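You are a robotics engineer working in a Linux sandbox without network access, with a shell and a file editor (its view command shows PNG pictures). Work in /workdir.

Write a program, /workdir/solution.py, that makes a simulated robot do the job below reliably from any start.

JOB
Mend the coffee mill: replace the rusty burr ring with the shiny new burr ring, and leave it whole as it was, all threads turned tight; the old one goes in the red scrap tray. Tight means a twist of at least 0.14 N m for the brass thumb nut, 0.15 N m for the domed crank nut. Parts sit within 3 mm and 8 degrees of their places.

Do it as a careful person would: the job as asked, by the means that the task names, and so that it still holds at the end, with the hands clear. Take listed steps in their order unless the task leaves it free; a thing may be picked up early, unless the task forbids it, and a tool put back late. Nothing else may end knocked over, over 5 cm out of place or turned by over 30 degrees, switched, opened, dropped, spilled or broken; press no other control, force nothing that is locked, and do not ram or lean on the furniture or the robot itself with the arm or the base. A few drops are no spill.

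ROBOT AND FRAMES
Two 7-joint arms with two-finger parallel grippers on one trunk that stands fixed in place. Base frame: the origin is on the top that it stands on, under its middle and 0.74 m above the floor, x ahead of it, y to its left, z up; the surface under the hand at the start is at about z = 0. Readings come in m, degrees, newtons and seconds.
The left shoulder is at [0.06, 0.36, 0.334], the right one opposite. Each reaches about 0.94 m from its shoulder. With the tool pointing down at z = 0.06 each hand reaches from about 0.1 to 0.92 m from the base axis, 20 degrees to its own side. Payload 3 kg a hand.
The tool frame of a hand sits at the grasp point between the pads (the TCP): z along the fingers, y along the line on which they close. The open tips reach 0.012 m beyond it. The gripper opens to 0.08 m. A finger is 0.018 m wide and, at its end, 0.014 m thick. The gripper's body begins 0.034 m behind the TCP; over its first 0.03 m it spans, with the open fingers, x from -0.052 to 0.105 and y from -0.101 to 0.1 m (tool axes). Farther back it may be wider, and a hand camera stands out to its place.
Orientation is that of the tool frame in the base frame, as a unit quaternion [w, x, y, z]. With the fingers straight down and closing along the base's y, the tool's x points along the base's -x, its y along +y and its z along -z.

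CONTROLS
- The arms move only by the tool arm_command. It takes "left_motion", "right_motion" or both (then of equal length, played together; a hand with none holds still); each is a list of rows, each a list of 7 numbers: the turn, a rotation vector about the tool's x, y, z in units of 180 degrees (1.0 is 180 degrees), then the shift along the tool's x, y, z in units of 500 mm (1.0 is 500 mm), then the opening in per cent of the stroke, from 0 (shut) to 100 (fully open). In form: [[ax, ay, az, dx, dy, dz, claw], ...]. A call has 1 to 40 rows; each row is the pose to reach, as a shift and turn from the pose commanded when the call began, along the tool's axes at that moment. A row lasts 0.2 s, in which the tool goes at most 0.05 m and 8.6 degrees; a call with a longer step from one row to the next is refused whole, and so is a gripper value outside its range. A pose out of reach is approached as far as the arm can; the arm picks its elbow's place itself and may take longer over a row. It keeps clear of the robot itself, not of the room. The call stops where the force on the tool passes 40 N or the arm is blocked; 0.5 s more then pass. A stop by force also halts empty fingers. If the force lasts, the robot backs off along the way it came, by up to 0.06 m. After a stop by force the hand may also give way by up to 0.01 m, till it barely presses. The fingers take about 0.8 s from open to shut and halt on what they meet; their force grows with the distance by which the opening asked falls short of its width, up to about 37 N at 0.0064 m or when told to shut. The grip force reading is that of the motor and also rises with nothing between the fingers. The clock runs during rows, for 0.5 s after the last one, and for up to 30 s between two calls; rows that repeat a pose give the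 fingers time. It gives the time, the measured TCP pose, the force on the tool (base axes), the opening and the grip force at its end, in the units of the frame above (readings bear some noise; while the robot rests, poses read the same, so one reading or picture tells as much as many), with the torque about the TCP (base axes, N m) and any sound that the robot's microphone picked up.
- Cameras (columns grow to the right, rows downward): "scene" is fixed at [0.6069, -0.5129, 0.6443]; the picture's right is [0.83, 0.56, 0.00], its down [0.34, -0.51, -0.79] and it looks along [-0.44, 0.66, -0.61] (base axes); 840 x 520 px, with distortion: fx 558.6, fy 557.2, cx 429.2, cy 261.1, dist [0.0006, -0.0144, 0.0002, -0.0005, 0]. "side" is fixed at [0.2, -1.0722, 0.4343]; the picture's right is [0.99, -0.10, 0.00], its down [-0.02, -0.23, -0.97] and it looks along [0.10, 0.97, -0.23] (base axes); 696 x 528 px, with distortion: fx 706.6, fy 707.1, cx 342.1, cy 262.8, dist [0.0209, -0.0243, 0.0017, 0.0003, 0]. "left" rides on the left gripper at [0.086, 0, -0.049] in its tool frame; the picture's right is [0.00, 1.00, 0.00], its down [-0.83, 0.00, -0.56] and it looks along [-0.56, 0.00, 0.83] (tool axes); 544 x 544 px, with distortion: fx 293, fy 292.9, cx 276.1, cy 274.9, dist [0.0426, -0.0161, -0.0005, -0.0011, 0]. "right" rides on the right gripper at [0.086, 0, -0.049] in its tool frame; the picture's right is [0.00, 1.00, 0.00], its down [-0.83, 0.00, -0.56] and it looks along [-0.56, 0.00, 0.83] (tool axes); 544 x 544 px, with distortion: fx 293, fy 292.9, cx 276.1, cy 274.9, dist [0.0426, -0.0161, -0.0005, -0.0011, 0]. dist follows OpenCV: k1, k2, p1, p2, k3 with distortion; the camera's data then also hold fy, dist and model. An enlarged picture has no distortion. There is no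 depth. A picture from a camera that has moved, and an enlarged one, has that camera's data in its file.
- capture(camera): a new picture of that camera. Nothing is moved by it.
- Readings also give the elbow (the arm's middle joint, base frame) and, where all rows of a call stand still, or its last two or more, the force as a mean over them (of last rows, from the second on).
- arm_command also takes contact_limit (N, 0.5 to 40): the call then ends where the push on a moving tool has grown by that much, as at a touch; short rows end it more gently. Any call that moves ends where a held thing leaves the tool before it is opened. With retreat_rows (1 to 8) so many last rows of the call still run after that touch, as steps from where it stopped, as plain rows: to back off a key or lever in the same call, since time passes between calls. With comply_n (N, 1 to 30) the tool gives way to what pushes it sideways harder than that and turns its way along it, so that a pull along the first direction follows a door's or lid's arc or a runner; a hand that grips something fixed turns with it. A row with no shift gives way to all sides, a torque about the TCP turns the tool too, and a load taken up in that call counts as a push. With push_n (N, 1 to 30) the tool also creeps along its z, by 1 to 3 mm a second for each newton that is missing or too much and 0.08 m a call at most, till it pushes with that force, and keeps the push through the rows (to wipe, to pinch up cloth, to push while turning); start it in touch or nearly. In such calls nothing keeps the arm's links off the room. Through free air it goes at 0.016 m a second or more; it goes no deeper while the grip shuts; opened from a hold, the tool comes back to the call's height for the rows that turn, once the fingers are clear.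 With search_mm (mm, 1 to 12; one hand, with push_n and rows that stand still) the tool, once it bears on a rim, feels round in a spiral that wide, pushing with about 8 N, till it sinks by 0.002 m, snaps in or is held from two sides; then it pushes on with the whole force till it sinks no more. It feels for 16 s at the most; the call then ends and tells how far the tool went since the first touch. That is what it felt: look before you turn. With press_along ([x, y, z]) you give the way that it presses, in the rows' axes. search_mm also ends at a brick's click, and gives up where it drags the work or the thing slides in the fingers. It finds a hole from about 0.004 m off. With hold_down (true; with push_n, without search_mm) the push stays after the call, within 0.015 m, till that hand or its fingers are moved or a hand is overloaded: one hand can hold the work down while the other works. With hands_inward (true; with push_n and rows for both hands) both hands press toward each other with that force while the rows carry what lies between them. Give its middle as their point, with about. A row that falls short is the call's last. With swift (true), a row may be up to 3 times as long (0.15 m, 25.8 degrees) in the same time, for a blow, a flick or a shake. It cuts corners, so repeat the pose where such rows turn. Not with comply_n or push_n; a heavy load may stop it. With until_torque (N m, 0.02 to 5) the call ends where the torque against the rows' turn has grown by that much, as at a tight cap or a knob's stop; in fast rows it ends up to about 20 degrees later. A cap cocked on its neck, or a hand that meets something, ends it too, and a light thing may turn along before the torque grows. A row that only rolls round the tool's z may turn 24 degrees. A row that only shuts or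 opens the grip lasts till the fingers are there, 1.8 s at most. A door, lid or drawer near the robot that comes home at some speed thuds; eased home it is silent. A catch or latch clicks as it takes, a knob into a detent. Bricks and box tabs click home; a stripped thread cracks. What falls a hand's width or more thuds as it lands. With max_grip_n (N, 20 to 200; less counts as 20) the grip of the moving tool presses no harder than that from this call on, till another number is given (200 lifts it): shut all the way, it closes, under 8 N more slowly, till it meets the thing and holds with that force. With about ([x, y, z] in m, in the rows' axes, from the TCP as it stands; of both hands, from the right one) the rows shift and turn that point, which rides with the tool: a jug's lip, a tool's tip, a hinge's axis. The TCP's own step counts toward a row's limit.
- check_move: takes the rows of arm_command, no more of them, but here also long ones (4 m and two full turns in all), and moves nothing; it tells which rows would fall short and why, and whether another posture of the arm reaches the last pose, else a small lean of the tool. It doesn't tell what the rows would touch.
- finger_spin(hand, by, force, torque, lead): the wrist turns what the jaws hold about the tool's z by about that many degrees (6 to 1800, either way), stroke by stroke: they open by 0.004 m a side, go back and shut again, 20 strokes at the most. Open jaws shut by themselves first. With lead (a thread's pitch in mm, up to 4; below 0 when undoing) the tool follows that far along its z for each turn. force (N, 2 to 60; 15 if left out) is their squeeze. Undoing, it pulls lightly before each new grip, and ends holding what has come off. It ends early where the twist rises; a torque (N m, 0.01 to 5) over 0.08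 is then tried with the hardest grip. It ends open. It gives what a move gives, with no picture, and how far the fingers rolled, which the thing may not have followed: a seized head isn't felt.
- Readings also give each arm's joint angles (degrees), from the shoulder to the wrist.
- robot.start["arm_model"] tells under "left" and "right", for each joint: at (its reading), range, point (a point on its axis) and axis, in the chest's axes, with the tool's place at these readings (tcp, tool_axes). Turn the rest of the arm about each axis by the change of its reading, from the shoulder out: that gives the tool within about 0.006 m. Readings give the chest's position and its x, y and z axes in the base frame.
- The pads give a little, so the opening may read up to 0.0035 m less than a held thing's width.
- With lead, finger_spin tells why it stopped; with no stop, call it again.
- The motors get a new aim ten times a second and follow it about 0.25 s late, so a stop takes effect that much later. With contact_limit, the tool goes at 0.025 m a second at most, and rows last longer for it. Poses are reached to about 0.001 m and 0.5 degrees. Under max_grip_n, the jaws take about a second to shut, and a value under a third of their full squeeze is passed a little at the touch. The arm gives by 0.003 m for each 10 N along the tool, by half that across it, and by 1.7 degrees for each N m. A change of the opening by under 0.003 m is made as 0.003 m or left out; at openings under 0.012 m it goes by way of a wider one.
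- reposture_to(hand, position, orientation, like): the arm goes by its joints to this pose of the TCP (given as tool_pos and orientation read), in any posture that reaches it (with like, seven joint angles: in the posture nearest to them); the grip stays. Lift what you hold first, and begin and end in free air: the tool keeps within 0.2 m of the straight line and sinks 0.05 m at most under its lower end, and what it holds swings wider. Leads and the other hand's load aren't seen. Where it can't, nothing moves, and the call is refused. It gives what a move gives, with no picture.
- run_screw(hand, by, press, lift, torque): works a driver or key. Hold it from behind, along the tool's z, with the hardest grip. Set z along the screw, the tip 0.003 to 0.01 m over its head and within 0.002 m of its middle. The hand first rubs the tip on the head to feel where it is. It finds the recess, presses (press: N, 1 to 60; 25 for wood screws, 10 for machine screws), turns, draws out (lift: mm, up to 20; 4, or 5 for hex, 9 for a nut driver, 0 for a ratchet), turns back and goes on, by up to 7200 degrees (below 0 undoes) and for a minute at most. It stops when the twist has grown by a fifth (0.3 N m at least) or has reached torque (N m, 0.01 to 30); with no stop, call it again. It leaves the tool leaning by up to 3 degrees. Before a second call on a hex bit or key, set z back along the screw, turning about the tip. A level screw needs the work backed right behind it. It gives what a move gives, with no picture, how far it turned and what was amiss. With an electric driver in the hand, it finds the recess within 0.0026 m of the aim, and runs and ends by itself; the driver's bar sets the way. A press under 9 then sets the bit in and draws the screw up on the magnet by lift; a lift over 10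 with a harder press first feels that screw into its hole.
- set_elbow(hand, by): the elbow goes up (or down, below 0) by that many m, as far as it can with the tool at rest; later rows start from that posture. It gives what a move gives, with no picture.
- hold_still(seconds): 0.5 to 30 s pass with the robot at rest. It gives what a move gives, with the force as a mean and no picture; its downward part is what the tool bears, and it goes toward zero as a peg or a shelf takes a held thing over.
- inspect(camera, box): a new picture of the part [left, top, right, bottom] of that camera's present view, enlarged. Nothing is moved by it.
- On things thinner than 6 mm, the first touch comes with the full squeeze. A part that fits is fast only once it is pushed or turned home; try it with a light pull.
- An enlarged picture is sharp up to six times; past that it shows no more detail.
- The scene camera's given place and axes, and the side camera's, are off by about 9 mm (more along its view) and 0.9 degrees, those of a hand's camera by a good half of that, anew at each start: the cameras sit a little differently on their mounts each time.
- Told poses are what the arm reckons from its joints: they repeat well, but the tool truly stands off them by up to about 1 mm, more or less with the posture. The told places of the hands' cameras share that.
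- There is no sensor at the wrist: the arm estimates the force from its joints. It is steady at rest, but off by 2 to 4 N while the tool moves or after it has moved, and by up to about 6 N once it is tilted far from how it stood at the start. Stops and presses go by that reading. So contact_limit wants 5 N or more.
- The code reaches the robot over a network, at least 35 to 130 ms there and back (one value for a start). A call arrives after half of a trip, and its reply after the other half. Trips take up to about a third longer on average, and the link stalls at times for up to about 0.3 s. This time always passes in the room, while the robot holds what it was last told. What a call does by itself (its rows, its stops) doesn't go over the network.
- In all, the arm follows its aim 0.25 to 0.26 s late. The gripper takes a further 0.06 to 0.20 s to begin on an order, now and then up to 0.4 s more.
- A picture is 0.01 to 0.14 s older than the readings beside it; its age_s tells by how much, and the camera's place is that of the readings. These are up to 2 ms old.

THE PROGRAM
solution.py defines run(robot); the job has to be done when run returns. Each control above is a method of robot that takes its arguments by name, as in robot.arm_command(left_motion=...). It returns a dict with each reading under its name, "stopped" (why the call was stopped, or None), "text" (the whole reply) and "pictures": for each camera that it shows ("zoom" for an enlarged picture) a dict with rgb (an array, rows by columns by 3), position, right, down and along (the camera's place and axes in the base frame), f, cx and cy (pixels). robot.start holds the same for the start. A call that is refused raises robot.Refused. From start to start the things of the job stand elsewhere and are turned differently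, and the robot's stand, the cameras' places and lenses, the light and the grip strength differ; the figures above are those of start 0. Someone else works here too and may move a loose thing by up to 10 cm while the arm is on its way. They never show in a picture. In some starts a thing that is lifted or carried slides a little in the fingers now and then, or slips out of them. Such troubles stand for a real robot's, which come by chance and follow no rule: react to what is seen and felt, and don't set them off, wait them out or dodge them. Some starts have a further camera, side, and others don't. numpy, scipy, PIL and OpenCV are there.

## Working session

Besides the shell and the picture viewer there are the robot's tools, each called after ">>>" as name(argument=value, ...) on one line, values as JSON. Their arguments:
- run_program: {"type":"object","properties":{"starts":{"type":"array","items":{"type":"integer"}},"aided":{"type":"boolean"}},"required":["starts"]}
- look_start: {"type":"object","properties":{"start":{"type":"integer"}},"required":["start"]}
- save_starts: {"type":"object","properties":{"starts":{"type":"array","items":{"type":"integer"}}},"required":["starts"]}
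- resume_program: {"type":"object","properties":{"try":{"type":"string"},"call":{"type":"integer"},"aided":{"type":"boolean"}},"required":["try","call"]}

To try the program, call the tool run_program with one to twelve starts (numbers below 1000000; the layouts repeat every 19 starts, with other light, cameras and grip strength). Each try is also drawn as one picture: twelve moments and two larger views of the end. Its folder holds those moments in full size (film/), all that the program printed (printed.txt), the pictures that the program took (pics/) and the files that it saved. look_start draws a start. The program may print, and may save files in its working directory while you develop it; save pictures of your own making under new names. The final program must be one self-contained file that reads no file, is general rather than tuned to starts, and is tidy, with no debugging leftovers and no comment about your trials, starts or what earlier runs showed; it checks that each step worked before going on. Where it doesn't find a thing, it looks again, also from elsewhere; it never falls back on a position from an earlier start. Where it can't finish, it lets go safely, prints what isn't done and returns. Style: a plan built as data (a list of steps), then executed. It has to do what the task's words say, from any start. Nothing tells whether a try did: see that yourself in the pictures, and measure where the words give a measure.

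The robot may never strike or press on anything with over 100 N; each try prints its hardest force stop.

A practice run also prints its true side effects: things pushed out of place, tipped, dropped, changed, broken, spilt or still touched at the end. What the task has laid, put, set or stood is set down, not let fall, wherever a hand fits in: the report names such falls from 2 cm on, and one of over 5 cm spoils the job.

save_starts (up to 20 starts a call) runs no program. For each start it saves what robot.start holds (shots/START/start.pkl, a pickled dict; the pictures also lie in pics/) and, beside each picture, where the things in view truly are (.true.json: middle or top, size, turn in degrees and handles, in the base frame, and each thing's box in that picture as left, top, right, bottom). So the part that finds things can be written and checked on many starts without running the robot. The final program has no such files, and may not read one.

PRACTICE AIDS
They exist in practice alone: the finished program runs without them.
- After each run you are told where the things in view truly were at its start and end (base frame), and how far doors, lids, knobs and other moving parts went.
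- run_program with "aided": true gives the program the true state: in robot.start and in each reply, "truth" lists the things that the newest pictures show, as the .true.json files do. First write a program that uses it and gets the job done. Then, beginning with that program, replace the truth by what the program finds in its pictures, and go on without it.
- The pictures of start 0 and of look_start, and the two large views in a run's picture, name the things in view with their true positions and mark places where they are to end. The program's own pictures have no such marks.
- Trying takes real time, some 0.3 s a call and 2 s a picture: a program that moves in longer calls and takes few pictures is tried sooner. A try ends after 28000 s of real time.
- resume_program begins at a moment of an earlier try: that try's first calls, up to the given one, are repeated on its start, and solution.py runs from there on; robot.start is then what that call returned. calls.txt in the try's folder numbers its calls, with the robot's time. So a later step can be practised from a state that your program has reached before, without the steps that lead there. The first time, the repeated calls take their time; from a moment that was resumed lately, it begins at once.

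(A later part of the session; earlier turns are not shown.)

```bash
cd /workdir; ls dev; wc -l dev/a*_*.py; cat dev/mk.sh; cat dev/a7_things.py
```

```text
a1_frames.py
a2_shapes.py
a3_sight.py
a4_search.py
a5_reach.py
a6_arm.py
a7_things.py
a8_worker.py
a9_mender.py
ana.py
dbg.py
ed.py
lib0.py
mk.sh
mkx.sh
mock.py
mockall.sh
mont.py
p1_geom.py
p2_arm.py
planmap.py
reachscan.py
res.py
sl.sh
slides.py
tw.py
v.py
vlib.py
x_lib.py
x_s3.py
  107 dev/a1_frames.py
  135 dev/a2_shapes.py
  104 dev/a3_sight.py
   90 dev/a4_search.py
  155 dev/a5_reach.py
  111 dev/a6_arm.py
   77 dev/a7_things.py
  225 dev/a8_worker.py
  499 dev/a9_mender.py
 1503 total
#!/bin/bash
cd /workdir; cat dev/a[0-9]*_*.py > /tmp/final.py
if [ "$1" = final ]; then cp /tmp/final.py solution.py; else cat /tmp/final.py dev/dbg.py $1 > solution.py; fi; python3 -m py_compile solution.py; wc -l solution.py


# ---------------------------------------------------------------- the things of the job

# hold: the tool in the part's frame; fits: whether the part can go into the mill in this grip
Grip = namedtuple('Grip', 'hold width drawback fits', defaults=[0.0, True])
# twist: what counts as tight (N m); floor: the rise under which the hand does not follow the nut down;
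# sectors: (lowest, highest) tool yaws in the mill's frame that leave room for strokes
Thread = namedtuple('Thread', 'twist floor sectors')
# period: the turn after which it looks the same (0: round); spins: the turns that leave it as good as it was;
# entry: how far over its seat it is clear of the spindle or stud; play: how far over it it may be let go
Kind = namedtuple('Kind', 'shape colours period spins grips entry play thread', defaults=[(0,), (), 0.0, 0.0, None])

ANY_SPIN = range(0, 360, 15)
RING_KIND = Kind(RING, RING_COLOURS, 180, (0, 180),
                 [Grip(tool(vec(0.006, 0, 0.024), 0, 45), 0.036)] +
                 [Grip(tool(0.017 * UP, yaw, tilt), 0.044 if yaw else 0.036, 0.8 + 0.003 * abs(tilt), False)
                  for yaw in (0, 45, 75, 105, 135) for tilt in (0, -22, 20, 35)], 0.096, 0.004)
HOPPER_KIND = Kind(HOPPER, HOPPER_COLOURS, 180, (0,), [Grip(tool(0.055 * UP, yaw), 0.0638) for yaw in ANY_SPIN], 0.089, 0.0035)
CRANK_KIND = Kind(CRANK, CRANK_COLOURS, 360, (0,),
                  [Grip(tool(0.014 * UP, yaw), 0.0193, 0.001 * abs(yaw)) for yaw in (0, 15, -15, 180, 165, -165)], 0.032, 0.005)
KNOB_GRIPS = [Grip(tool(vec(KNOB_REACH, 0, 0.029), yaw), 0.023, 0.002 * abs(wrap(yaw, 180))) for yaw in (0, 30, -30, 150, 180, 210)]
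THUMB_NUT_KIND = Kind(THUMB_NUT, THUMB_NUT_COLOURS, 0, ANY_SPIN, [Grip(tool(0.0135 * UP, 0), 0.0209)], 0.018, 0.002, Thread(
    0.14, 0.0055, [(middle + low, middle + high) for middle in (STUD_BEARING, STUD_BEARING + 180)
                   for low, high in product(np.linspace(-47.5, 47.5, 5), repeat=2) if low < high]))
DOME_NUT_KIND = Kind(DOME_NUT, DOME_NUT_COLOURS, 0, ANY_SPIN, [Grip(tool(0.0133 * UP, 0), 0.023)], 0.018, 0.002, Thread(
    0.15, 0.0, [(low, low + span) for span in (167, 119, 71, 47) for low in range(0, 360, 20)]))


class Thing:
    """A thing on the table, or a part with its seat in the mill's frame."""

    def __init__(self, name, kind, seat=None, fitted=False):
        self.name, self.kind, self.seat, self.fitted = name, kind, seat, fitted
        self.pose, self.met, self.known, self.rise, self.fetches = None, False, False, 0.0, 0
        corners = kind.shape.corners
        self.middle = (corners.min(0) + corners.max(0)) / 2
        self.radius = np.linalg.norm(corners - self.middle, axis=1).max()

    @property
    def lift(self):
        """How far over its seated place the fingers take it on the mill."""
        return max(self.rise, self.kind.thread.floor) if self.kind.thread else self.rise


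class Scene:
    """Where the things are believed to be."""

    def __init__(self):
        self.mill = Thing('coffee mill', Kind(BOX, BOX_COLOURS, 90))
        self.tray = Thing('scrap tray', Kind(TRAY, TRAY_COLOURS, 180))
        self.leaflet = Thing('leaflet', Kind(LEAFLET, LEAFLET_COLOURS, 360))
        parts = [Thing('domed nut', DOME_NUT_KIND, standing(0.161 * UP), True),
                 Thing('crank', CRANK_KIND, standing(0.147 * UP), True),
                 Thing('first thumb nut', THUMB_NUT_KIND, standing(STUDS[0] + 0.095 * UP), True),
                 Thing('second thumb nut', THUMB_NUT_KIND, standing(STUDS[1] + 0.095 * UP), True),
                 Thing('hopper', HOPPER_KIND, standing(PLATE_TOP * UP, STUD_BEARING), True),
                 Thing('rusty burr ring', RING_KIND._replace(colours=RUSTY_RING_COLOURS), standing(0.082 * UP), True),
                 Thing('new burr ring', RING_KIND, standing(0.082 * UP))]
        self.things = {thing.name: thing for thing in [self.mill, self.tray, self.leaflet] + parts}

    def pose(self, thing):
        return self.mill.pose @ thing.seat.raised(thing.rise) if thing.fitted else thing.pose

    def shape(self, thing, without=None):
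        """A thing's shape in its own frame; the mill's takes in the parts that are on it."""
        parts = [part for part in self.things.values() if part.fitted and thing is self.mill and part is not without]
        return sum((part.kind.shape.placed(part.seat.raised(part.rise)) for part in parts), thing.kind.shape)

    @property
    def loose(self):
        """The things that stand on the table."""
        return [thing for thing in self.things.values() if thing.pose and not thing.fitted]

    def bulk(self, *without):
        """The shape of all that stands on the table but for some things."""
        return sum((self.shape(thing).placed(thing.pose) for thing in self.loose if thing not in without), Shape())
```

```bash
cd /workdir; cat dev/a8_worker.py
```

```text
# ---------------------------------------------------------------- moving about and looking

TRAVEL_HEIGHT, OVERVIEW_HEIGHT, HOVER = 0.26, 0.46, 0.06
OVERVIEW_PLACES = [vec(0.27, -0.15), vec(0.27, 0.19), vec(0.42, 0.0), vec(0.2, 0.03), vec(0.4, 0.36), vec(0.42, -0.36)]
READY = [0, -15, 0, 105, 0, 90, 0]
GOOD_COLOUR, GOOD_MATCH = 0.7, 0.33
ROUND_ON_TABLE = ON_TABLE * [1, 1, 1, 1, 1, 0]

# inside: the part in the tool's frame; seen: the same as the last picture showed it
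Load = namedtuple('Load', 'part grip inside seen')


class Worker:
    """The working arm with its camera: it gets about the table and keeps the scene up to date."""

    def __init__(self, robot):
        self.arm, self.idle = self.right, self.left = Arm(robot, 'right'), Arm(robot, 'left')
        self.scene, self.planner = Scene(), Planner(self.arm.chain)
        self.load, self.way_out = None, []
        self.overviews, self.bare = [], np.zeros(PLAN_GRID.shape[:2], bool)

    @property
    def load_shape(self):
        return self.load.part.kind.shape.placed(self.load.inside) if self.load else Shape()

    def balls(self, width=None):
        return hand_balls(self.arm.width if width is None else width, self.load_shape)

    def stow_idle_arm(self):
        """Folds the idle arm up and turns it away from the mill."""
        idle, mill = self.idle, self.scene.mill.pose
        away = abs(bearing(idle.chain.shoulder - mill.p)) if mill else 140
        idle.fold([-np.clip(away, 100, 160), 25, 0, 50, 0, 95, 0])
        self.planner.mind(idle.chain, idle.joints)

    def use(self, arm):
        """Makes an arm the working one."""
        if arm is not self.arm:
            self.rise(0.4)
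            self.arm.fold(READY)
            self.arm, self.idle, self.planner = arm, self.arm, Planner(arm.chain)
            self.stow_idle_arm()
            arm.fold(READY)
        if arm.mount is NOMINAL_MOUNT:
            self.calibrate()

    def rise(self, height=TRAVEL_HEIGHT):
        """Backs out the way the hand came, and goes up to a height."""
        arm = self.arm
        while self.way_out:
            step = self.way_out[-1] - arm.aim.p
            if step[2] > 0.002:
                arm.insist(arm.go(arm.aim.shifted(step if np.hypot(*step[:2]) > 0.02 else step * UP)) or arm.stopped == 'out of reach')
            self.way_out.pop()
        if arm.aim.p[2] < height - 0.002:
            arm.insist(arm.go(arm.aim.at_height(height)) or arm.stopped == 'out of reach')

    def ease_wrist(self):
        """Rolls the hand away from the ends of its range."""
        arm = self.arm
        back = np.degrees(arm.chain.limits[6].mean() - arm.joints[6]) * (arm.chain.axes[6] @ arm.chain.tcp.R[:, 2])
        arm.go(arm.aim @ Pose(0 * UP, turn('z', np.clip(back, -30, 30))))

    def travel(self, route):
        """Goes up, over the things and to the first pose of a route."""
        arm, chain, things = self.arm, self.arm.chain, self.scene.bulk()
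        self.rise()
        detours = []
        for aside, height in product((0, 0.08), TRAVEL_HEIGHT + np.array([0, 0.06, 0.12, 0.18])):
            over = route.path[0].at_height(max(height, route.path[0].p[2])).shifted(aside * heading(-50))
            start, up = chain.solve(arm.aim.at_height(max(height, arm.aim.p[2])), arm.joints[None])
            goal, reached = chain.solve(over, route.posture[None])
            if up[0] and reached[0]:
                room = self.planner.swing_room(start[0], goal[0], self.balls(), things)
                detours.append((-min(room, 0.03), len(detours), height, over, goal[0]))
        for _, _, height, over, posture in sorted(detours):
            self.rise(height)
            if arm.swing(over, posture):
                arm.insist(not arm.stopped)
                return arm.go(route.path[0]) or arm.insist(arm.stopped == 'out of reach')
        self.rise(min(arm.aim.p[2] + 0.04, OVERVIEW_HEIGHT))
        self.ease_wrist()
        return False

    def begin(self, options, width=None, spared=()):
        """Brings the tool to the start of the best of some paths; the hand may come close to the spared things."""
        for _ in range(8):
            routes = self.planner.routes(options, self.balls(width), self.scene.bulk(), self.scene.bulk(*spared))
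            if not routes:
                break
            path = routes[0].path
            if self.travel(routes[0]) and self.arm.reaches(path):
                self.way_out = [pose.p for pose in path[:np.argmin([pose.p[2] for pose in path])]]
                return routes[0]
            options = [option for option in options if option[1] is not path]
        raise Trouble('the hand finds no way there')

    def go_over(self, place):
        """Holds the camera high over a place, looking down."""
        self.begin([(0.004 * abs(yaw - 10) + 0.46 - height + 2 * short,
                     [tool(vec(*place[:2], height) + (0.06 - short) * heading(yaw), yaw, 22 - 140 * short)], None)
                    for yaw in range(-80, 131, 30) for height in (OVERVIEW_HEIGHT, 0.38) for short in (0, 0.15)])
        self.arm.insist(self.arm.go(self.arm.aim, None if self.load else FULL_OPENING))

    def in_the_way(self, thing=None):
        """All that may hide a thing."""
        return self.scene.bulk(thing) + self.planner.body + self.planner.own_pedestal

    def look_at(self, thing, pose=None):
        return self.arm.look((pose or self.scene.pose(thing)).out(thing.middle), 1.7 * thing.radius + 0.03, self.load_shape)

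    def best_match(self, thing, views, guesses, reach):
        shape, others = self.scene.shape(thing), self.in_the_way(thing)
        freedom = ON_TABLE if thing.kind.period else ROUND_ON_TABLE
        pose, _ = max((match(views, shape, guess, freedom, reach, others) for guess in guesses), key=lambda found: found[1])
        return match(views, shape, pose, freedom, 0.002, others)

    def guesses(self, thing):
        """Places in the overviews that have a thing's colours."""
        period = 0 if thing.radius < 0.04 else thing.kind.period
        found = colour_search(self.overviews, thing.kind.colours, period, self.in_the_way(thing))
        return [guess for score, guess in found if score > GOOD_COLOUR]

    def identify(self, thing, guess):
        """Looks closely at a place and notes the thing's pose if it is there."""
        self.go_over(guess.p)
        period = thing.kind.period or 360
        spins = range(0, period, 20) if thing.kind.period and thing.radius < 0.04 else range(0, 360, period)
        if thing.met and thing.radius > 0.04:
            spins = [thing.pose.yaw - guess.yaw + wrap(guess.yaw - thing.pose.yaw, period)]
        pose, support = self.best_match(thing, [self.look_at(thing, guess)], [guess.spun(spin) for spin in spins], 0.007)
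        if support > GOOD_MATCH:
            thing.pose, thing.known, thing.met = pose, True, True
        return thing.known

    def find(self, thing, afresh=True):
        """Searches for a thing: over the place where it last was, then from other places."""
        thing.known = False
        if afresh:
            self.overviews = []
        if thing.met and self.identify(thing, thing.pose):
            return
        for place in [None] * (not afresh) + ([thing.pose.p] if thing.pose else []) + OVERVIEW_PLACES:
            if place is not None:
                self.go_over(place)
                self.overviews.append(self.arm.look(load=self.load_shape))
            if any(self.identify(thing, guess) for guess in self.guesses(thing)):
                return
        raise Trouble(f'the {thing.name} was not found')

    def views_from(self, poses, thing):
        views = []
        for pose in poses:
            self.arm.insist(self.arm.go(pose, rest=1))
            views.append(self.look_at(thing))
        return views

    def measure(self, thing, poses):
        """Looks at a thing from some poses and notes where exactly it is; it has to be about where it was believed."""
        views = self.views_from(poses, thing)
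        pose, support = self.best_match(thing, views, [thing.pose], 0.005)
        if support < GOOD_MATCH + 0.2:
            shifted = [thing.pose.shifted(0.007 * heading(way)).spun(spin) for way in range(0, 360, 90) for spin in (-6, 6)]
            pose, support = self.best_match(thing, views, [pose] + shifted, 0.007)
        thing.known = support > GOOD_MATCH
        if not thing.known:
            raise Trouble(f'the {thing.name} is not where it was')
        moved = level_gap(pose.p, thing.pose.p) > 0.008 or pose.angle_to(thing.pose) > 12
        thing.pose = pose
        if moved:
            raise Trouble(f'the {thing.name} has moved')

    def calibrate(self):
        """Finds how the camera sits on the hand from three views of the whole mill."""
        arm, mill, views = self.arm, self.scene.mill, []
        facing = bearing(mill.pose.p - arm.chain.shoulder)
        route = self.begin([(0.002 * abs(first + 30) + 0.01 * (70 - step) + 2 * (height - 0.24),
                             [tool(mill.pose.p + height * UP, facing + first + i * step) for i in range(3)], None)
                            for first in range(-90, 61, 30) for step in (70, 50) for height in (0.24, 0.29)])
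        for pose in route.path:
            arm.insist(arm.go(pose, rest=1))
            views.append(arm.look(mill.pose.p + 0.12 * UP, 0.23))
        for shift in [0 * UP] + [reach * heading(way) for reach in (0.008, 0.016) for way in range(0, 360, 60)]:
            fits = []
            for spin in range(0, 360, 90):
                pose = mill.pose.shifted(shift).spun(spin)
                for view in views:
                    view.mount = NOMINAL_MOUNT
                for reach in (0.024, 0.012, 0.004):
                    pose, support = match(views, self.scene.shape(mill), pose, ON_TABLE, reach, mount_play=MOUNT_PLAY)
                fits.append((support, pose, views[0].mount))
            support, pose, mount = max(fits, key=lambda fit: fit[0])
            if support > 0.55:
                mill.pose, arm.mount = pose if arm is self.right else mill.pose, mount
                return
        raise Trouble('the camera could not be set up on the mill')

    def survey(self):
        """Puts the left arm away, finds the things and sets up the camera."""
        scene = self.scene
        if not self.overviews:
            self.idle.go(self.idle.aim.raised(0.06))
            self.rise(0.44)
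            self.stow_idle_arm()
        self.overviews, scene.mill.met = [], False
        for place in OVERVIEW_PLACES:
            self.go_over(place)
            self.overviews.append(self.arm.look())
            for thing in (scene.mill, scene.leaflet):
                thing.pose = (self.guesses(thing) or [None])[0]
            if len(self.overviews) > 1 and scene.mill.pose and scene.leaflet.pose:
                break
        self.find(scene.mill, afresh=False)
        self.stow_idle_arm()
        self.calibrate()
        for view in self.overviews:
            view.mount = self.arm.mount
            bare = (colour_maps(view)['bare'] > 0.5) & ~covered(view, view.hand)
            pixels = view.pixels(np.dstack([PLAN_GRID, np.zeros(self.bare.shape)])).astype(np.float32)
            self.bare |= cv2.remap(bare.astype(np.uint8), pixels, None, cv2.INTER_NEAREST) > 0
        scene.leaflet.pose = (self.guesses(scene.leaflet) or [scene.leaflet.pose])[0]
        self.find(scene.tray, afresh=False)
        self.find(scene.things['new burr ring'], afresh=False)
```

```bash
cd /workdir; cat dev/a9_mender.py
```

```text
# ---------------------------------------------------------------- handling the parts

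# (drawback, turn of the hand for a second look) and (drawback, sideways shift at the top of the way in)
SIDE_LOOKS = ((0, 60), (0.02, -60), (0.3, 0))
SLANTS = [(1 + reach, reach * heading(way)) for reach in (0.09, 0.18) for way in range(0, 360, 45)]
OVER_SPINDLE = 0.2
STROKE_GAP, APPROACH_GAP = 0.009, 0.018
TABLE_MIDDLE = vec(0.33, -0.02)
SQUARE = 2.5
TWIST_MARGIN = 1.3
AWKWARD = 0.3
# For a part in the fingers: how far a picture may shift and tip it, and how much of that is taken for noise
JUST_GRIPPED = np.array([[0.002, 0.0005, 0.001, 0.01, 0.15, 0.03], [0.0015, 1, 0.002, 1, 0.025, 1]])
CARRIED = np.array([[0, 0.0005, 0.004, 0.01, 0.15, 0.03], [0, 1, 0, 1, 0.04, 1]])
ON_SEAT = np.array([0.001, 0.001, 0.004, 0.05, 0.05, 0.2])

# How the hand meets a seat: the part's pose there, its grip, the poses to look from and the sweep of a stroke
Visit = namedtuple('Visit', 'seat grip looks sweep')


def upright(pose):
    return pose.tilt > 170


def table_options(place, spins, grips):
    """Ways to a part that stands, or is to stand, at a place on the table; the choice is (spin, grip, looks)."""
    options = []
    for spin, grip in product(spins, grips):
        down = place.spun(spin) @ grip.hold
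        top, hover = down.at_height(TRAVEL_HEIGHT), down.raised(HOVER)
        for drawback, side in SIDE_LOOKS if upright(down) else [(0.1, 0)]:
            looks = [hover.spun(side)] * bool(side) + [hover]
            options.append((drawback + grip.drawback, [top.spun(side), *looks, down, top], (spin, grip, looks)))
        options += [(drawback + grip.drawback, [top.shifted(slant), hover, down], (spin, grip, [hover])) for drawback, slant in SLANTS]
    return options


def above_seat(part, down):
    """The tool pose over `down` at which a part is clear of the mill."""
    return down.at_height(max(OVER_SPINDLE, down.p[2] + part.kind.entry + 0.01))


class Mender(Worker):
    """Takes parts off the mill and puts them back. Each action goes on from whatever state the part is in."""

    def mill_options(self, part, grips, undoing):
        """Ways to a part's seat; the choice is a visit with the seat in the mill's frame."""
        mill, thread, options = self.scene.mill.pose, part.kind.thread, []
        turns = [(spin, 0) for spin in part.kind.spins]
        if thread:
            turns = [(low, high - low) if undoing else (high, low - high) for low, high in thread.sectors]
        widest = max(abs(sweep) for _, sweep in turns) or 1
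        for (spin, sweep), grip in product(turns, grips):
            down = mill @ part.seat.spun(spin).raised(thread.floor if thread else 0) @ grip.hold
            top, over = above_seat(part, down), Pose(mill.p + TRAVEL_HEIGHT * UP, down.R)
            way_out = [pose.spun(sweep) for pose in [down] + [top, over] * undoing]
            for drawback, side in SIDE_LOOKS if upright(down) else [(0, 0)]:
                looks = [over.spun(side)] * bool(side) + [over]
                options.append((drawback + grip.drawback + 0.9 * bool(sweep) * (1 - abs(sweep) / widest),
                                [*looks, top, down, *way_out],
                                Visit(part.seat.spun(spin), grip, looks, sweep)))
        return options

    def visit(self, part, grips, undoing):
        """Measures where the mill is, and goes over a part's seat."""
        mill = self.scene.mill
        if not mill.known:
            self.find(mill)
        visit = self.begin(self.mill_options(part, grips, undoing), grips[0].width, [mill]).choice
        self.measure(mill, visit.looks)
        visit = visit._replace(seat=mill.pose @ visit.seat)
        if self.load:
            self.check_load()
        hold = self.load.inside.inv() if self.load else visit.grip.hold
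        self.arm.insist(self.arm.go(above_seat(part, visit.seat @ hold)))
        return visit

    # ---- the fingers

    def close_on(self, part, grip, pose):
        """Goes down round a part that has this pose and shuts the fingers on it."""
        arm, down = self.arm, pose @ grip.hold
        opening = grip.width + (STROKE_GAP if part.fitted and part.kind.thread else APPROACH_GAP)
        arm.insist(arm.go(down.at_height(max(arm.aim.p[2], down.p[2])), opening))
        arm.insist(arm.go(down.raised(min(HOVER, arm.aim.p[2] - down.p[2]))))
        arm.insist(arm.go(down, shift=0.005, rest=1, contact_limit=12))
        arm.insist(arm.grip(0))
        if abs(arm.width - grip.width) > 0.003:
            raise Trouble(f'the fingers missed the {part.name}')

    def take_up(self, part, grip, pose):
        """Notes that the part, which has this pose, is now in the fingers."""
        inside = Pose((self.arm.pose.inv() @ pose).p * [1, 0, 1], grip.hold.inv().R)
        inside.p[1] = grip.hold.inv().p[1]
        part.fitted, part.rise, self.load = False, 0.0, Load(part, grip, inside, inside)
        part.pose = None
        self.check_load(JUST_GRIPPED)

    def check_load(self, play=CARRIED):
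        """Looks at the held part, and allows for how it has slid or tipped in the fingers."""
        arm, (part, grip, inside, seen), (freedom, noise) = self.arm, self.load, play
        if abs(arm.width - grip.width) > 0.003:
            raise Trouble(f'the {part.name} is not held as it was')
        view = arm.look((arm.pose @ inside).out(part.middle), 1.7 * part.radius + 0.03)
        pivot = standing(view.tool.p, bearing(view.tool.R[:, 1]) - 90)
        level = pivot.inv() @ view.tool
        shape, things = part.kind.shape.placed(level @ seen), self.scene.bulk()
        starts = [pivot.nudged([0, 0, -sunk, 0, tip, 0])
                  for sunk in np.arange(-0.001, 0.016, 0.002) for tip in ((-0.09, 0, 0.09) if part.radius > 0.04 else (0,))]
        found, support = max((match([view], shape, start, freedom, 0.003, things) for start in starts),
                             key=lambda fit: fit[1] - 8 * abs(fit[0].p[2] - pivot.p[2]))
        change = pivot.inv() @ found
        if support > GOOD_MATCH:
            twist = np.r_[change.p, rotvec(change.R)]
            sure = Pose(0 * UP).nudged(twist - np.clip(twist, -noise, noise))
            self.load = Load(part, grip, level.inv() @ sure @ level @ inside, level.inv() @ change @ level @ seen)

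    def shortfall(self, pose):
        """How far above a pose the held part stands."""
        return (self.arm.pose @ self.load.inside).p[2] - pose.p[2]

    def lower(self, pose):
        """Lowers the held part slowly to a pose, or till it bears on something."""
        arm, goal = self.arm, (pose @ self.load.inside.inv()).raised(-0.001)
        for limit in (9, 12):
            arm.go(goal, shift=0.0018, rest=1, contact_limit=limit)
            self.insist_on_load()
            if not arm.stopped or self.shortfall(pose) < 0.0015 or arm.force[2] > 7:
                break

    def insist_on_load(self):
        if abs(self.arm.width - self.load.grip.width) > 0.003:
            raise Trouble(f'the {self.load.part.name} has left the fingers')

    def let_go(self, gap=0.014):
        part, grip, inside, _ = self.load
        pose, self.load = self.arm.pose @ inside, None
        part.pose, part.known, part.met = standing(pose.p, pose.yaw), True, True
        self.arm.grip(grip.width + gap)

    # ---- threads

    def stroke(self, nut, now, start, steps):
        """Rows that open the fingers, go back to start, shut, and turn the nut by these steps."""
        gap, begin = nut.kind.grips[0].width + STROKE_GAP, start.raised(nut.lift)
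        nut.rise = float(np.clip(nut.rise + PITCH * sum(steps) / 360, 0, THREAD_LENGTH))
        return ([(pose, gap) for pose in [now] + between(now, begin, ROW_SHIFT, ROW_ROLL)] +
                [(begin.spun(angle), 0) for angle in np.cumsum([0] + steps)])

    def spin(self, nut, start, sweep, turns):
        """Turns a free-running nut, stroke by stroke, and ends holding it."""
        arm, count = self.arm, int(np.ceil(abs(sweep) / ROW_ROLL))
        strokes, per_call = int(np.ceil(360 * turns / abs(sweep))), MAX_ROWS // (2 * count + 3)
        for first in range(0, strokes, per_call):
            rows = []
            for _ in range(min(per_call, strokes - first)):
                rows += self.stroke(nut, rows[-1][0] if rows else arm.aim, start, [sweep / count] * count + [0])
            arm.insist(arm.play(rows))
            if abs(arm.width - nut.kind.grips[0].width) > 0.003:
                raise Trouble(f'the fingers lost the {nut.name}')

    def unscrew(self, nut, start, sweep):
        """Undoes a nut till a light pull lifts it."""
        arm = self.arm
        for turns in [(THREAD_LENGTH - nut.rise) / PITCH + 0.6] + [0.7] * 4:
            self.spin(nut, start, sweep, turns)
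            held = arm.aim
            arm.insist(arm.go(held.raised(0.004), shift=0.001, rest=2))
            if arm.sag > -0.002 and arm.force[2] > -7:
                return arm.insist(arm.go(held, rest=1))
            arm.insist(arm.go(held, shift=0.002))
        raise Trouble(f'the {nut.name} does not come off')

    def tighten(self, nut, start, sweep):
        """Two slow strokes at the full squeeze, in which the pads slip once the nut is tight."""
        for _ in range(2):
            self.arm.insist(self.arm.play(self.stroke(nut, self.arm.aim, start, [-4.0] * int(min(abs(sweep), 44) / 4))))

    def screw_down(self, nut, start, sweep):
        """Runs a nut down its thread and tightens it till it withstands more than the twist that is asked for."""
        arm = self.arm
        self.spin(nut, start, sweep, max(nut.rise / PITCH - 0.1, 0))
        for _ in range(12):
            self.tighten(nut, start, sweep)
            middle = start.raised(nut.lift).spun(np.clip(sweep / 2, -22, 0))
            arm.insist(arm.grip(nut.kind.grips[0].width + STROKE_GAP) and arm.go(middle))
            if arm.resists(TWIST_MARGIN * nut.kind.thread.twist):
                arm.insist(arm.go(middle))
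                self.tighten(nut, start, sweep)
                return arm.insist(arm.grip(nut.kind.grips[0].width + STROKE_GAP))
            arm.insist(arm.go(middle))
        raise Trouble(f'the {nut.name} does not get tight')

    # ---- taking and placing

    def take_off(self, part):
        arm = self.arm
        seat, grip, _, sweep = self.visit(part, [grip for grip in part.kind.grips if grip.fits], True)
        self.close_on(part, grip, seat.raised(part.lift))
        if part.kind.thread:
            self.unscrew(part, seat @ grip.hold, sweep)
        self.take_up(part, grip, seat.spun(sweep).raised(part.rise))
        arm.insist(arm.go(arm.aim.raised(0.016), shift=0.002, contact_limit=14))
        arm.insist(arm.go(arm.aim.at_height(above_seat(part, seat @ grip.hold).p[2]), shift=0.008))

    def usable_grips(self, part):
        """The grips in which a part can be brought to its seat, each with its drawback there."""
        scene, grips = self.scene, []
        for grip in [grip for grip in part.kind.grips if grip.fits]:
            routes = self.planner.routes(self.mill_options(part, [grip], False), hand_balls(grip.width),
                                         scene.bulk(part), scene.bulk(part, scene.mill))
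            grips += [grip._replace(drawback=min(2 - route.merit, 0.7)) for route in routes[:1]]
        return grips

    def pick_up(self, part, grips):
        if not part.known:
            self.find(part)
        if not grips:
            raise Trouble(f'there is no grip for the {part.name}')
        spin, grip, looks = self.begin(table_options(part.pose, part.kind.spins, grips), grips[0].width + APPROACH_GAP, [part]).choice
        self.arm.insist(self.arm.grip(grip.width + APPROACH_GAP))
        self.measure(part, looks)
        self.close_on(part, grip, part.pose.spun(spin))
        self.take_up(part, grip, part.pose.spun(spin))
        self.arm.insist(self.arm.go(self.arm.aim.raised(0.03), shift=0.01))

    def fetch(self, part):
        """Has the left hand bring a part to the middle of the table if the right one can hardly get at it."""
        if not part.known:
            self.find(part)
        grips, scene = part.kind.grips, self.scene
        routes = self.planner.routes(table_options(part.pose, part.kind.spins, grips), hand_balls(grips[0].width + APPROACH_GAP),
                                     scene.bulk(), scene.bulk(part))
        if part.fetches < 2 and not (routes and routes[0].merit > AWKWARD):
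            part.fetches += 1
            self.use(self.left)
            self.pick_up(part, [grip._replace(drawback=0) for grip in grips])
            self.take_over()

    def take_over(self):
        """Makes the right arm the working one; what the left one holds is set down first."""
        if self.arm is self.left:
            if self.load:
                self.park()
            self.use(self.right)

    def free_places(self, part):
        """Places on the bare table, handy for the arm and away from other things, best first."""
        scene, cells = self.scene, np.dstack([PLAN_GRID, np.full(self.bare.shape, 0.015)])[::3, ::3]
        room = cv2.distanceTransform(self.bare.astype(np.uint8), cv2.DIST_L2, 5)[::3, ::3] * CELL
        room = np.minimum(room, (self.planner.body + self.planner.own_pedestal + BACK_WALL).distance(cells) - 0.08)
        for thing in scene.loose:
            margin = 0.05 if thing in (scene.mill, scene.leaflet) or thing.kind is RING_KIND else 0.01
            room = np.minimum(room, solid(thing.pose.out(thing.kind.shape.corners)).distance(cells) - margin)
        hopper = scene.things['hopper']
        for kept in self.free_places(hopper)[:1] if hopper.fitted and part is not hopper else []:
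            room = np.minimum(room, np.linalg.norm(cells - kept, axis=2) - hopper.radius - 0.01)
        reach = np.linalg.norm((cells - self.right.chain.shoulder)[..., :2], axis=2)
        merit = (np.minimum(room - part.radius, 0.035) - 0.25 * np.maximum(np.abs(reach - 0.53) - 0.11, 0) -
                 0.06 * np.linalg.norm(cells - TABLE_MIDDLE, axis=2) - (room < part.radius - 0.02))
        places = []
        while len(places) < 8 and merit.max() > -0.5:
            places.append(cells[np.unravel_index(merit.argmax(), merit.shape)] * [1, 1, 0])
            merit[np.linalg.norm(cells - places[-1], axis=2) < 0.05] = -1
        return places

    def set_down(self, options):
        """Stands the held part at the best of some (drawback, path, place) options."""
        arm, part = self.arm, self.load.part
        place = self.begin(options, self.load.grip.width + 0.014).choice
        self.check_load()
        goal = place @ self.load.inside.inv()
        arm.insist(arm.go(goal.raised(HOVER)))
        if arm.go(goal.raised(0.018), shift=0.005, contact_limit=10):
            self.lower(place)
        if self.shortfall(place) > 0.003:
            self.check_load()
            self.lower(place)
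        if self.shortfall(place) > 0.006:
            self.bare &= np.linalg.norm(PLAN_GRID - place.p[:2], axis=2) > 0.02
            raise Trouble(f'something is in the way under the {part.name}')
        self.let_go()
        part.pose = part.pose.at_height(place.p[2])
        self.measure(part, [arm.aim.raised(HOVER)])

    def placings(self, places, step=0.05):
        """Options for standing the held part with its middle at one of these points, each a step worse than the last."""
        part, options = self.load.part, []
        for (rank, point), yaw in product(enumerate(places), range(0, 360, 30)):
            place = standing(point - turn('z', yaw) @ part.middle * [1, 1, 0], yaw)
            down = place @ self.load.inside.inv()
            handy = abs(wrap(down.yaw + 180 - bearing(point - self.arm.chain.shoulder) - 30))
            options += [(drawback + step * rank + 0.001 * handy,
                         [down.at_height(TRAVEL_HEIGHT).shifted(slant), down.raised(HOVER), down.raised(0.003)], place)
                        for drawback, slant in [(0, 0 * UP)] + SLANTS * (rank == 0)]
        return options

    def park(self):
        """Stands the held part on the table where it can be taken again in a grip that fits the mill."""
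        part, grip = self.load.part, self.load.grip
        options = self.placings(self.free_places(part))
        if not grip.fits and self.arm is self.right:
            things, grip = self.scene.bulk(), part.kind.grips[0]
            options = [(drawback + 2 - route.merit, path, place) for drawback, path, place in options if drawback < 0.4
                       for route in self.planner.routes([option for option in table_options(place, part.kind.spins, [grip]) if option[0] < 1],
                                                        hand_balls(grip.width + APPROACH_GAP), things, things)[:1]]
        self.set_down(options)

    def insert(self, part):
        """Lowers the held part onto its seat, or a nut onto the start of its thread, and lets go of it."""
        arm = self.arm
        visit = self.visit(part, [self.load.grip], False)
        rise = THREAD_LENGTH if part.kind.thread else 0
        rest = visit.seat.raised(rise)
        goal = rest @ self.load.inside.inv()
        arm.insist(arm.go(goal.raised(part.kind.entry - rise), shift=0.02))
        self.lower(rest)
        for attempt in range(4):
            if self.shortfall(rest) > 0.0015:
                arm.go(arm.aim, rest=4)
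                self.check_load()
            if self.shortfall(rest) < part.kind.play:
                self.let_go(STROKE_GAP if part.kind.thread else 0.016)
                part.fitted, part.rise = True, rise
                return visit._replace(seat=visit.seat.shifted((part.pose.p - rest.p) * [1, 1, 0] * bool(attempt)))
            if attempt < 3:
                arm.feel_in()
        arm.insist(arm.go(arm.aim.at_height(goal.p[2] + part.kind.entry + 0.01), shift=0.003, contact_limit=14))
        self.park()
        raise Trouble(f'the {part.name} does not go home')

    def misfit(self, part, looks):
        """Looks at a part on the mill and gives its pose against its seat, or None if it is not there."""
        scene, mill = self.scene, self.scene.mill
        self.rise()
        views = self.views_from(looks, mill)
        mill.pose, _ = self.best_match(mill, views, [mill.pose], 0.006)
        seat, others = mill.pose @ part.seat, scene.shape(mill, part).placed(mill.pose)
        views.append(self.look_at(part))
        freedom = ON_SEAT * [1, 1, 1, 1, 1, bool(part.kind.period)]
        starts = [seat.raised(rise).spun(spin) for rise in (0, 0.004, 0.008, 0.014)
                  for spin in ((-10, -5, 0, 5, 10) if part.kind is CRANK_KIND else (0,))]
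        pose, support = max((match(views, part.kind.shape, start, freedom, 0.003, others) for start in starts), key=lambda fit: fit[1])
        return seat.inv() @ pose if support > GOOD_MATCH else None

    def confirm(self, part, looks):
        """Makes sure by pictures that a part sits in its place on the mill."""
        misfit = self.misfit(part, looks)
        if not misfit:
            part.fitted, part.known, part.pose = False, False, self.scene.mill.pose
            raise Trouble(f'the {part.name} is not on its seat')
        if misfit.p[2] > 0.0045 or misfit.tilt > 7:
            part.rise = max(misfit.p[2], 0.001)
            raise Trouble(f'the {part.name} is not right down')
        return misfit

    # ---- the steps of the plan

    def lay_aside(self, part):
        if part.fitted:
            self.take_off(part)
        if self.load:
            self.park()
        elif not part.known:
            self.find(part)

    def in_tray(self, part):
        return (np.abs(self.scene.tray.pose.into(part.pose.p)[:2]) < [0.05, 0.035]).all()

    def scrap(self, part):
        tray = self.scene.tray
        if part.fitted:
            self.take_off(part)
        elif not self.load:
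            self.find(tray)
            self.find(part)
            if self.in_tray(part):
                return
            self.fetch(part)
            self.pick_up(part, part.kind.grips)
        self.find(tray)
        self.set_down(self.placings([tray.pose.out(vec(x, 0, TRAY_FLOOR)) for x in (0, 0.02, -0.02)], 0.6))

    def refit(self, part):
        arm, thread = self.arm, part.kind.thread
        if part.fitted and not thread:
            if part.rise:
                self.take_off(part)
            else:
                return self.confirm(part, self.begin(self.mill_options(part, part.kind.grips[:1], False)).choice.looks)
        if part.fitted:
            visit = self.visit(part, part.kind.grips, False)
            self.close_on(part, visit.grip, visit.seat.raised(part.lift))
        else:
            for _ in range(3):
                if self.load and self.load.grip.fits:
                    break
                if self.load:
                    self.park()
                self.fetch(part)
                self.pick_up(part, self.usable_grips(part) + [grip for grip in part.kind.grips if not grip.fits])
            visit = self.insert(part)
        if thread:
            start = visit.seat @ visit.grip.hold
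            arm.insist(arm.go(start.raised(part.lift)))
            self.screw_down(part, start, visit.sweep)
            arm.insist(arm.go(start.raised(part.lift)))
        self.confirm(part, visit.looks[::-1])

    def square_up(self, crank, lead=0.0):
        """Turns the crank by its knob to the middle of its play on the spindle, or `lead` degrees past that."""
        arm, mill, options = self.arm, self.scene.mill, []
        for grip, (drawback, side) in product(KNOB_GRIPS, SIDE_LOOKS):
            down = mill.pose @ crank.seat @ grip.hold
            looks = [Pose(mill.pose.p + TRAVEL_HEIGHT * UP, down.R).spun(spin) for spin in (side, 0)]
            options.append((drawback + grip.drawback, [*looks, down.at_height(TRAVEL_HEIGHT), down], (grip, looks)))
        grip, looks = self.begin(options, grip.width + APPROACH_GAP, [mill]).choice
        for _ in range(3):
            yaw = self.confirm(crank, looks).yaw
            if abs(yaw - lead) < SQUARE:
                return
            self.close_on(crank, grip, mill.pose @ crank.seat.spun(yaw))
            arm.insist(arm.go(mill.pose @ crank.seat.spun(lead) @ grip.hold, shift=0.001, rest=2))
            arm.insist(arm.grip(grip.width + APPROACH_GAP))
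        raise Trouble(f'the {crank.name} does not stay square')

    def recover(self):
        """After a trouble: finds out whether the fingers still hold their load, and gets the hand up."""
        arm, load, low = self.arm, self.load, self.arm.pose.p[2] < 0.13
        if load:
            arm.grip(0)
            if abs(arm.width - load.grip.width) > 0.003:
                self.let_go()
                load.part.pose, load.part.known = load.part.pose.at_height(0), False
        else:
            arm.grip(arm.width + STROKE_GAP)
        near = [thing for thing in self.scene.loose if low and thing.met and level_gap(thing.pose.p, arm.pose.p) < 0.15]
        arm.go(arm.aim.raised(0.02), shift=0.004)
        with suppress(Trouble):
            self.rise()
        for thing in near:
            with suppress(Trouble):
                self.find(thing)

    def withdraw(self):
        """Sets down what the fingers hold and lifts the hand clear."""
        for _ in range(2):
            try:
                if self.load:
                    self.park()
            except Trouble:
                self.recover()
        with suppress(Trouble):
            self.rise(0.36)


# ---------------------------------------------------------------- the plan

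PLAN = [
    ('find the things', Mender.survey, None),
    ('take off the', Mender.lay_aside, 'domed nut'),
    ('take off the', Mender.lay_aside, 'crank'),
    ('take off the', Mender.lay_aside, 'first thumb nut'),
    ('take off the', Mender.lay_aside, 'second thumb nut'),
    ('take off the', Mender.lay_aside, 'hopper'),
    ('scrap the', Mender.scrap, 'rusty burr ring'),
    ('fit the', Mender.refit, 'new burr ring'),
    ('fit the', Mender.refit, 'hopper'),
    ('screw on the', Mender.refit, 'first thumb nut'),
    ('screw on the', Mender.refit, 'second thumb nut'),
    ('fit the', Mender.refit, 'crank'),
    ('screw on the', Mender.refit, 'domed nut'),
    ('turn back the', partial(Mender.square_up, lead=3), 'crank'),
    ('tighten the', Mender.refit, 'domed nut'),
    ('square up the', Mender.square_up, 'crank'),
    ('check on the', Mender.scrap, 'rusty burr ring'),
]
ATTEMPTS = 5


def run(robot):
    mender = Mender(robot)
    for index, (words, action, name) in enumerate(PLAN):
        for _ in range(ATTEMPTS):
            try:
                mender.take_over()
                action(mender, *[mender.scene.things[name]] if name else [])
                break
            except (Trouble, robot.Refused) as trouble:
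                print(f'{words} {name or ""}: {trouble}')
                mender.recover()
        else:
            mender.withdraw()
            print('Not done:', '; '.join(f'{words} {name or ""}' for words, _, name in PLAN[index:]))
            return
    mender.withdraw()
    print('The mill is mended.')
```

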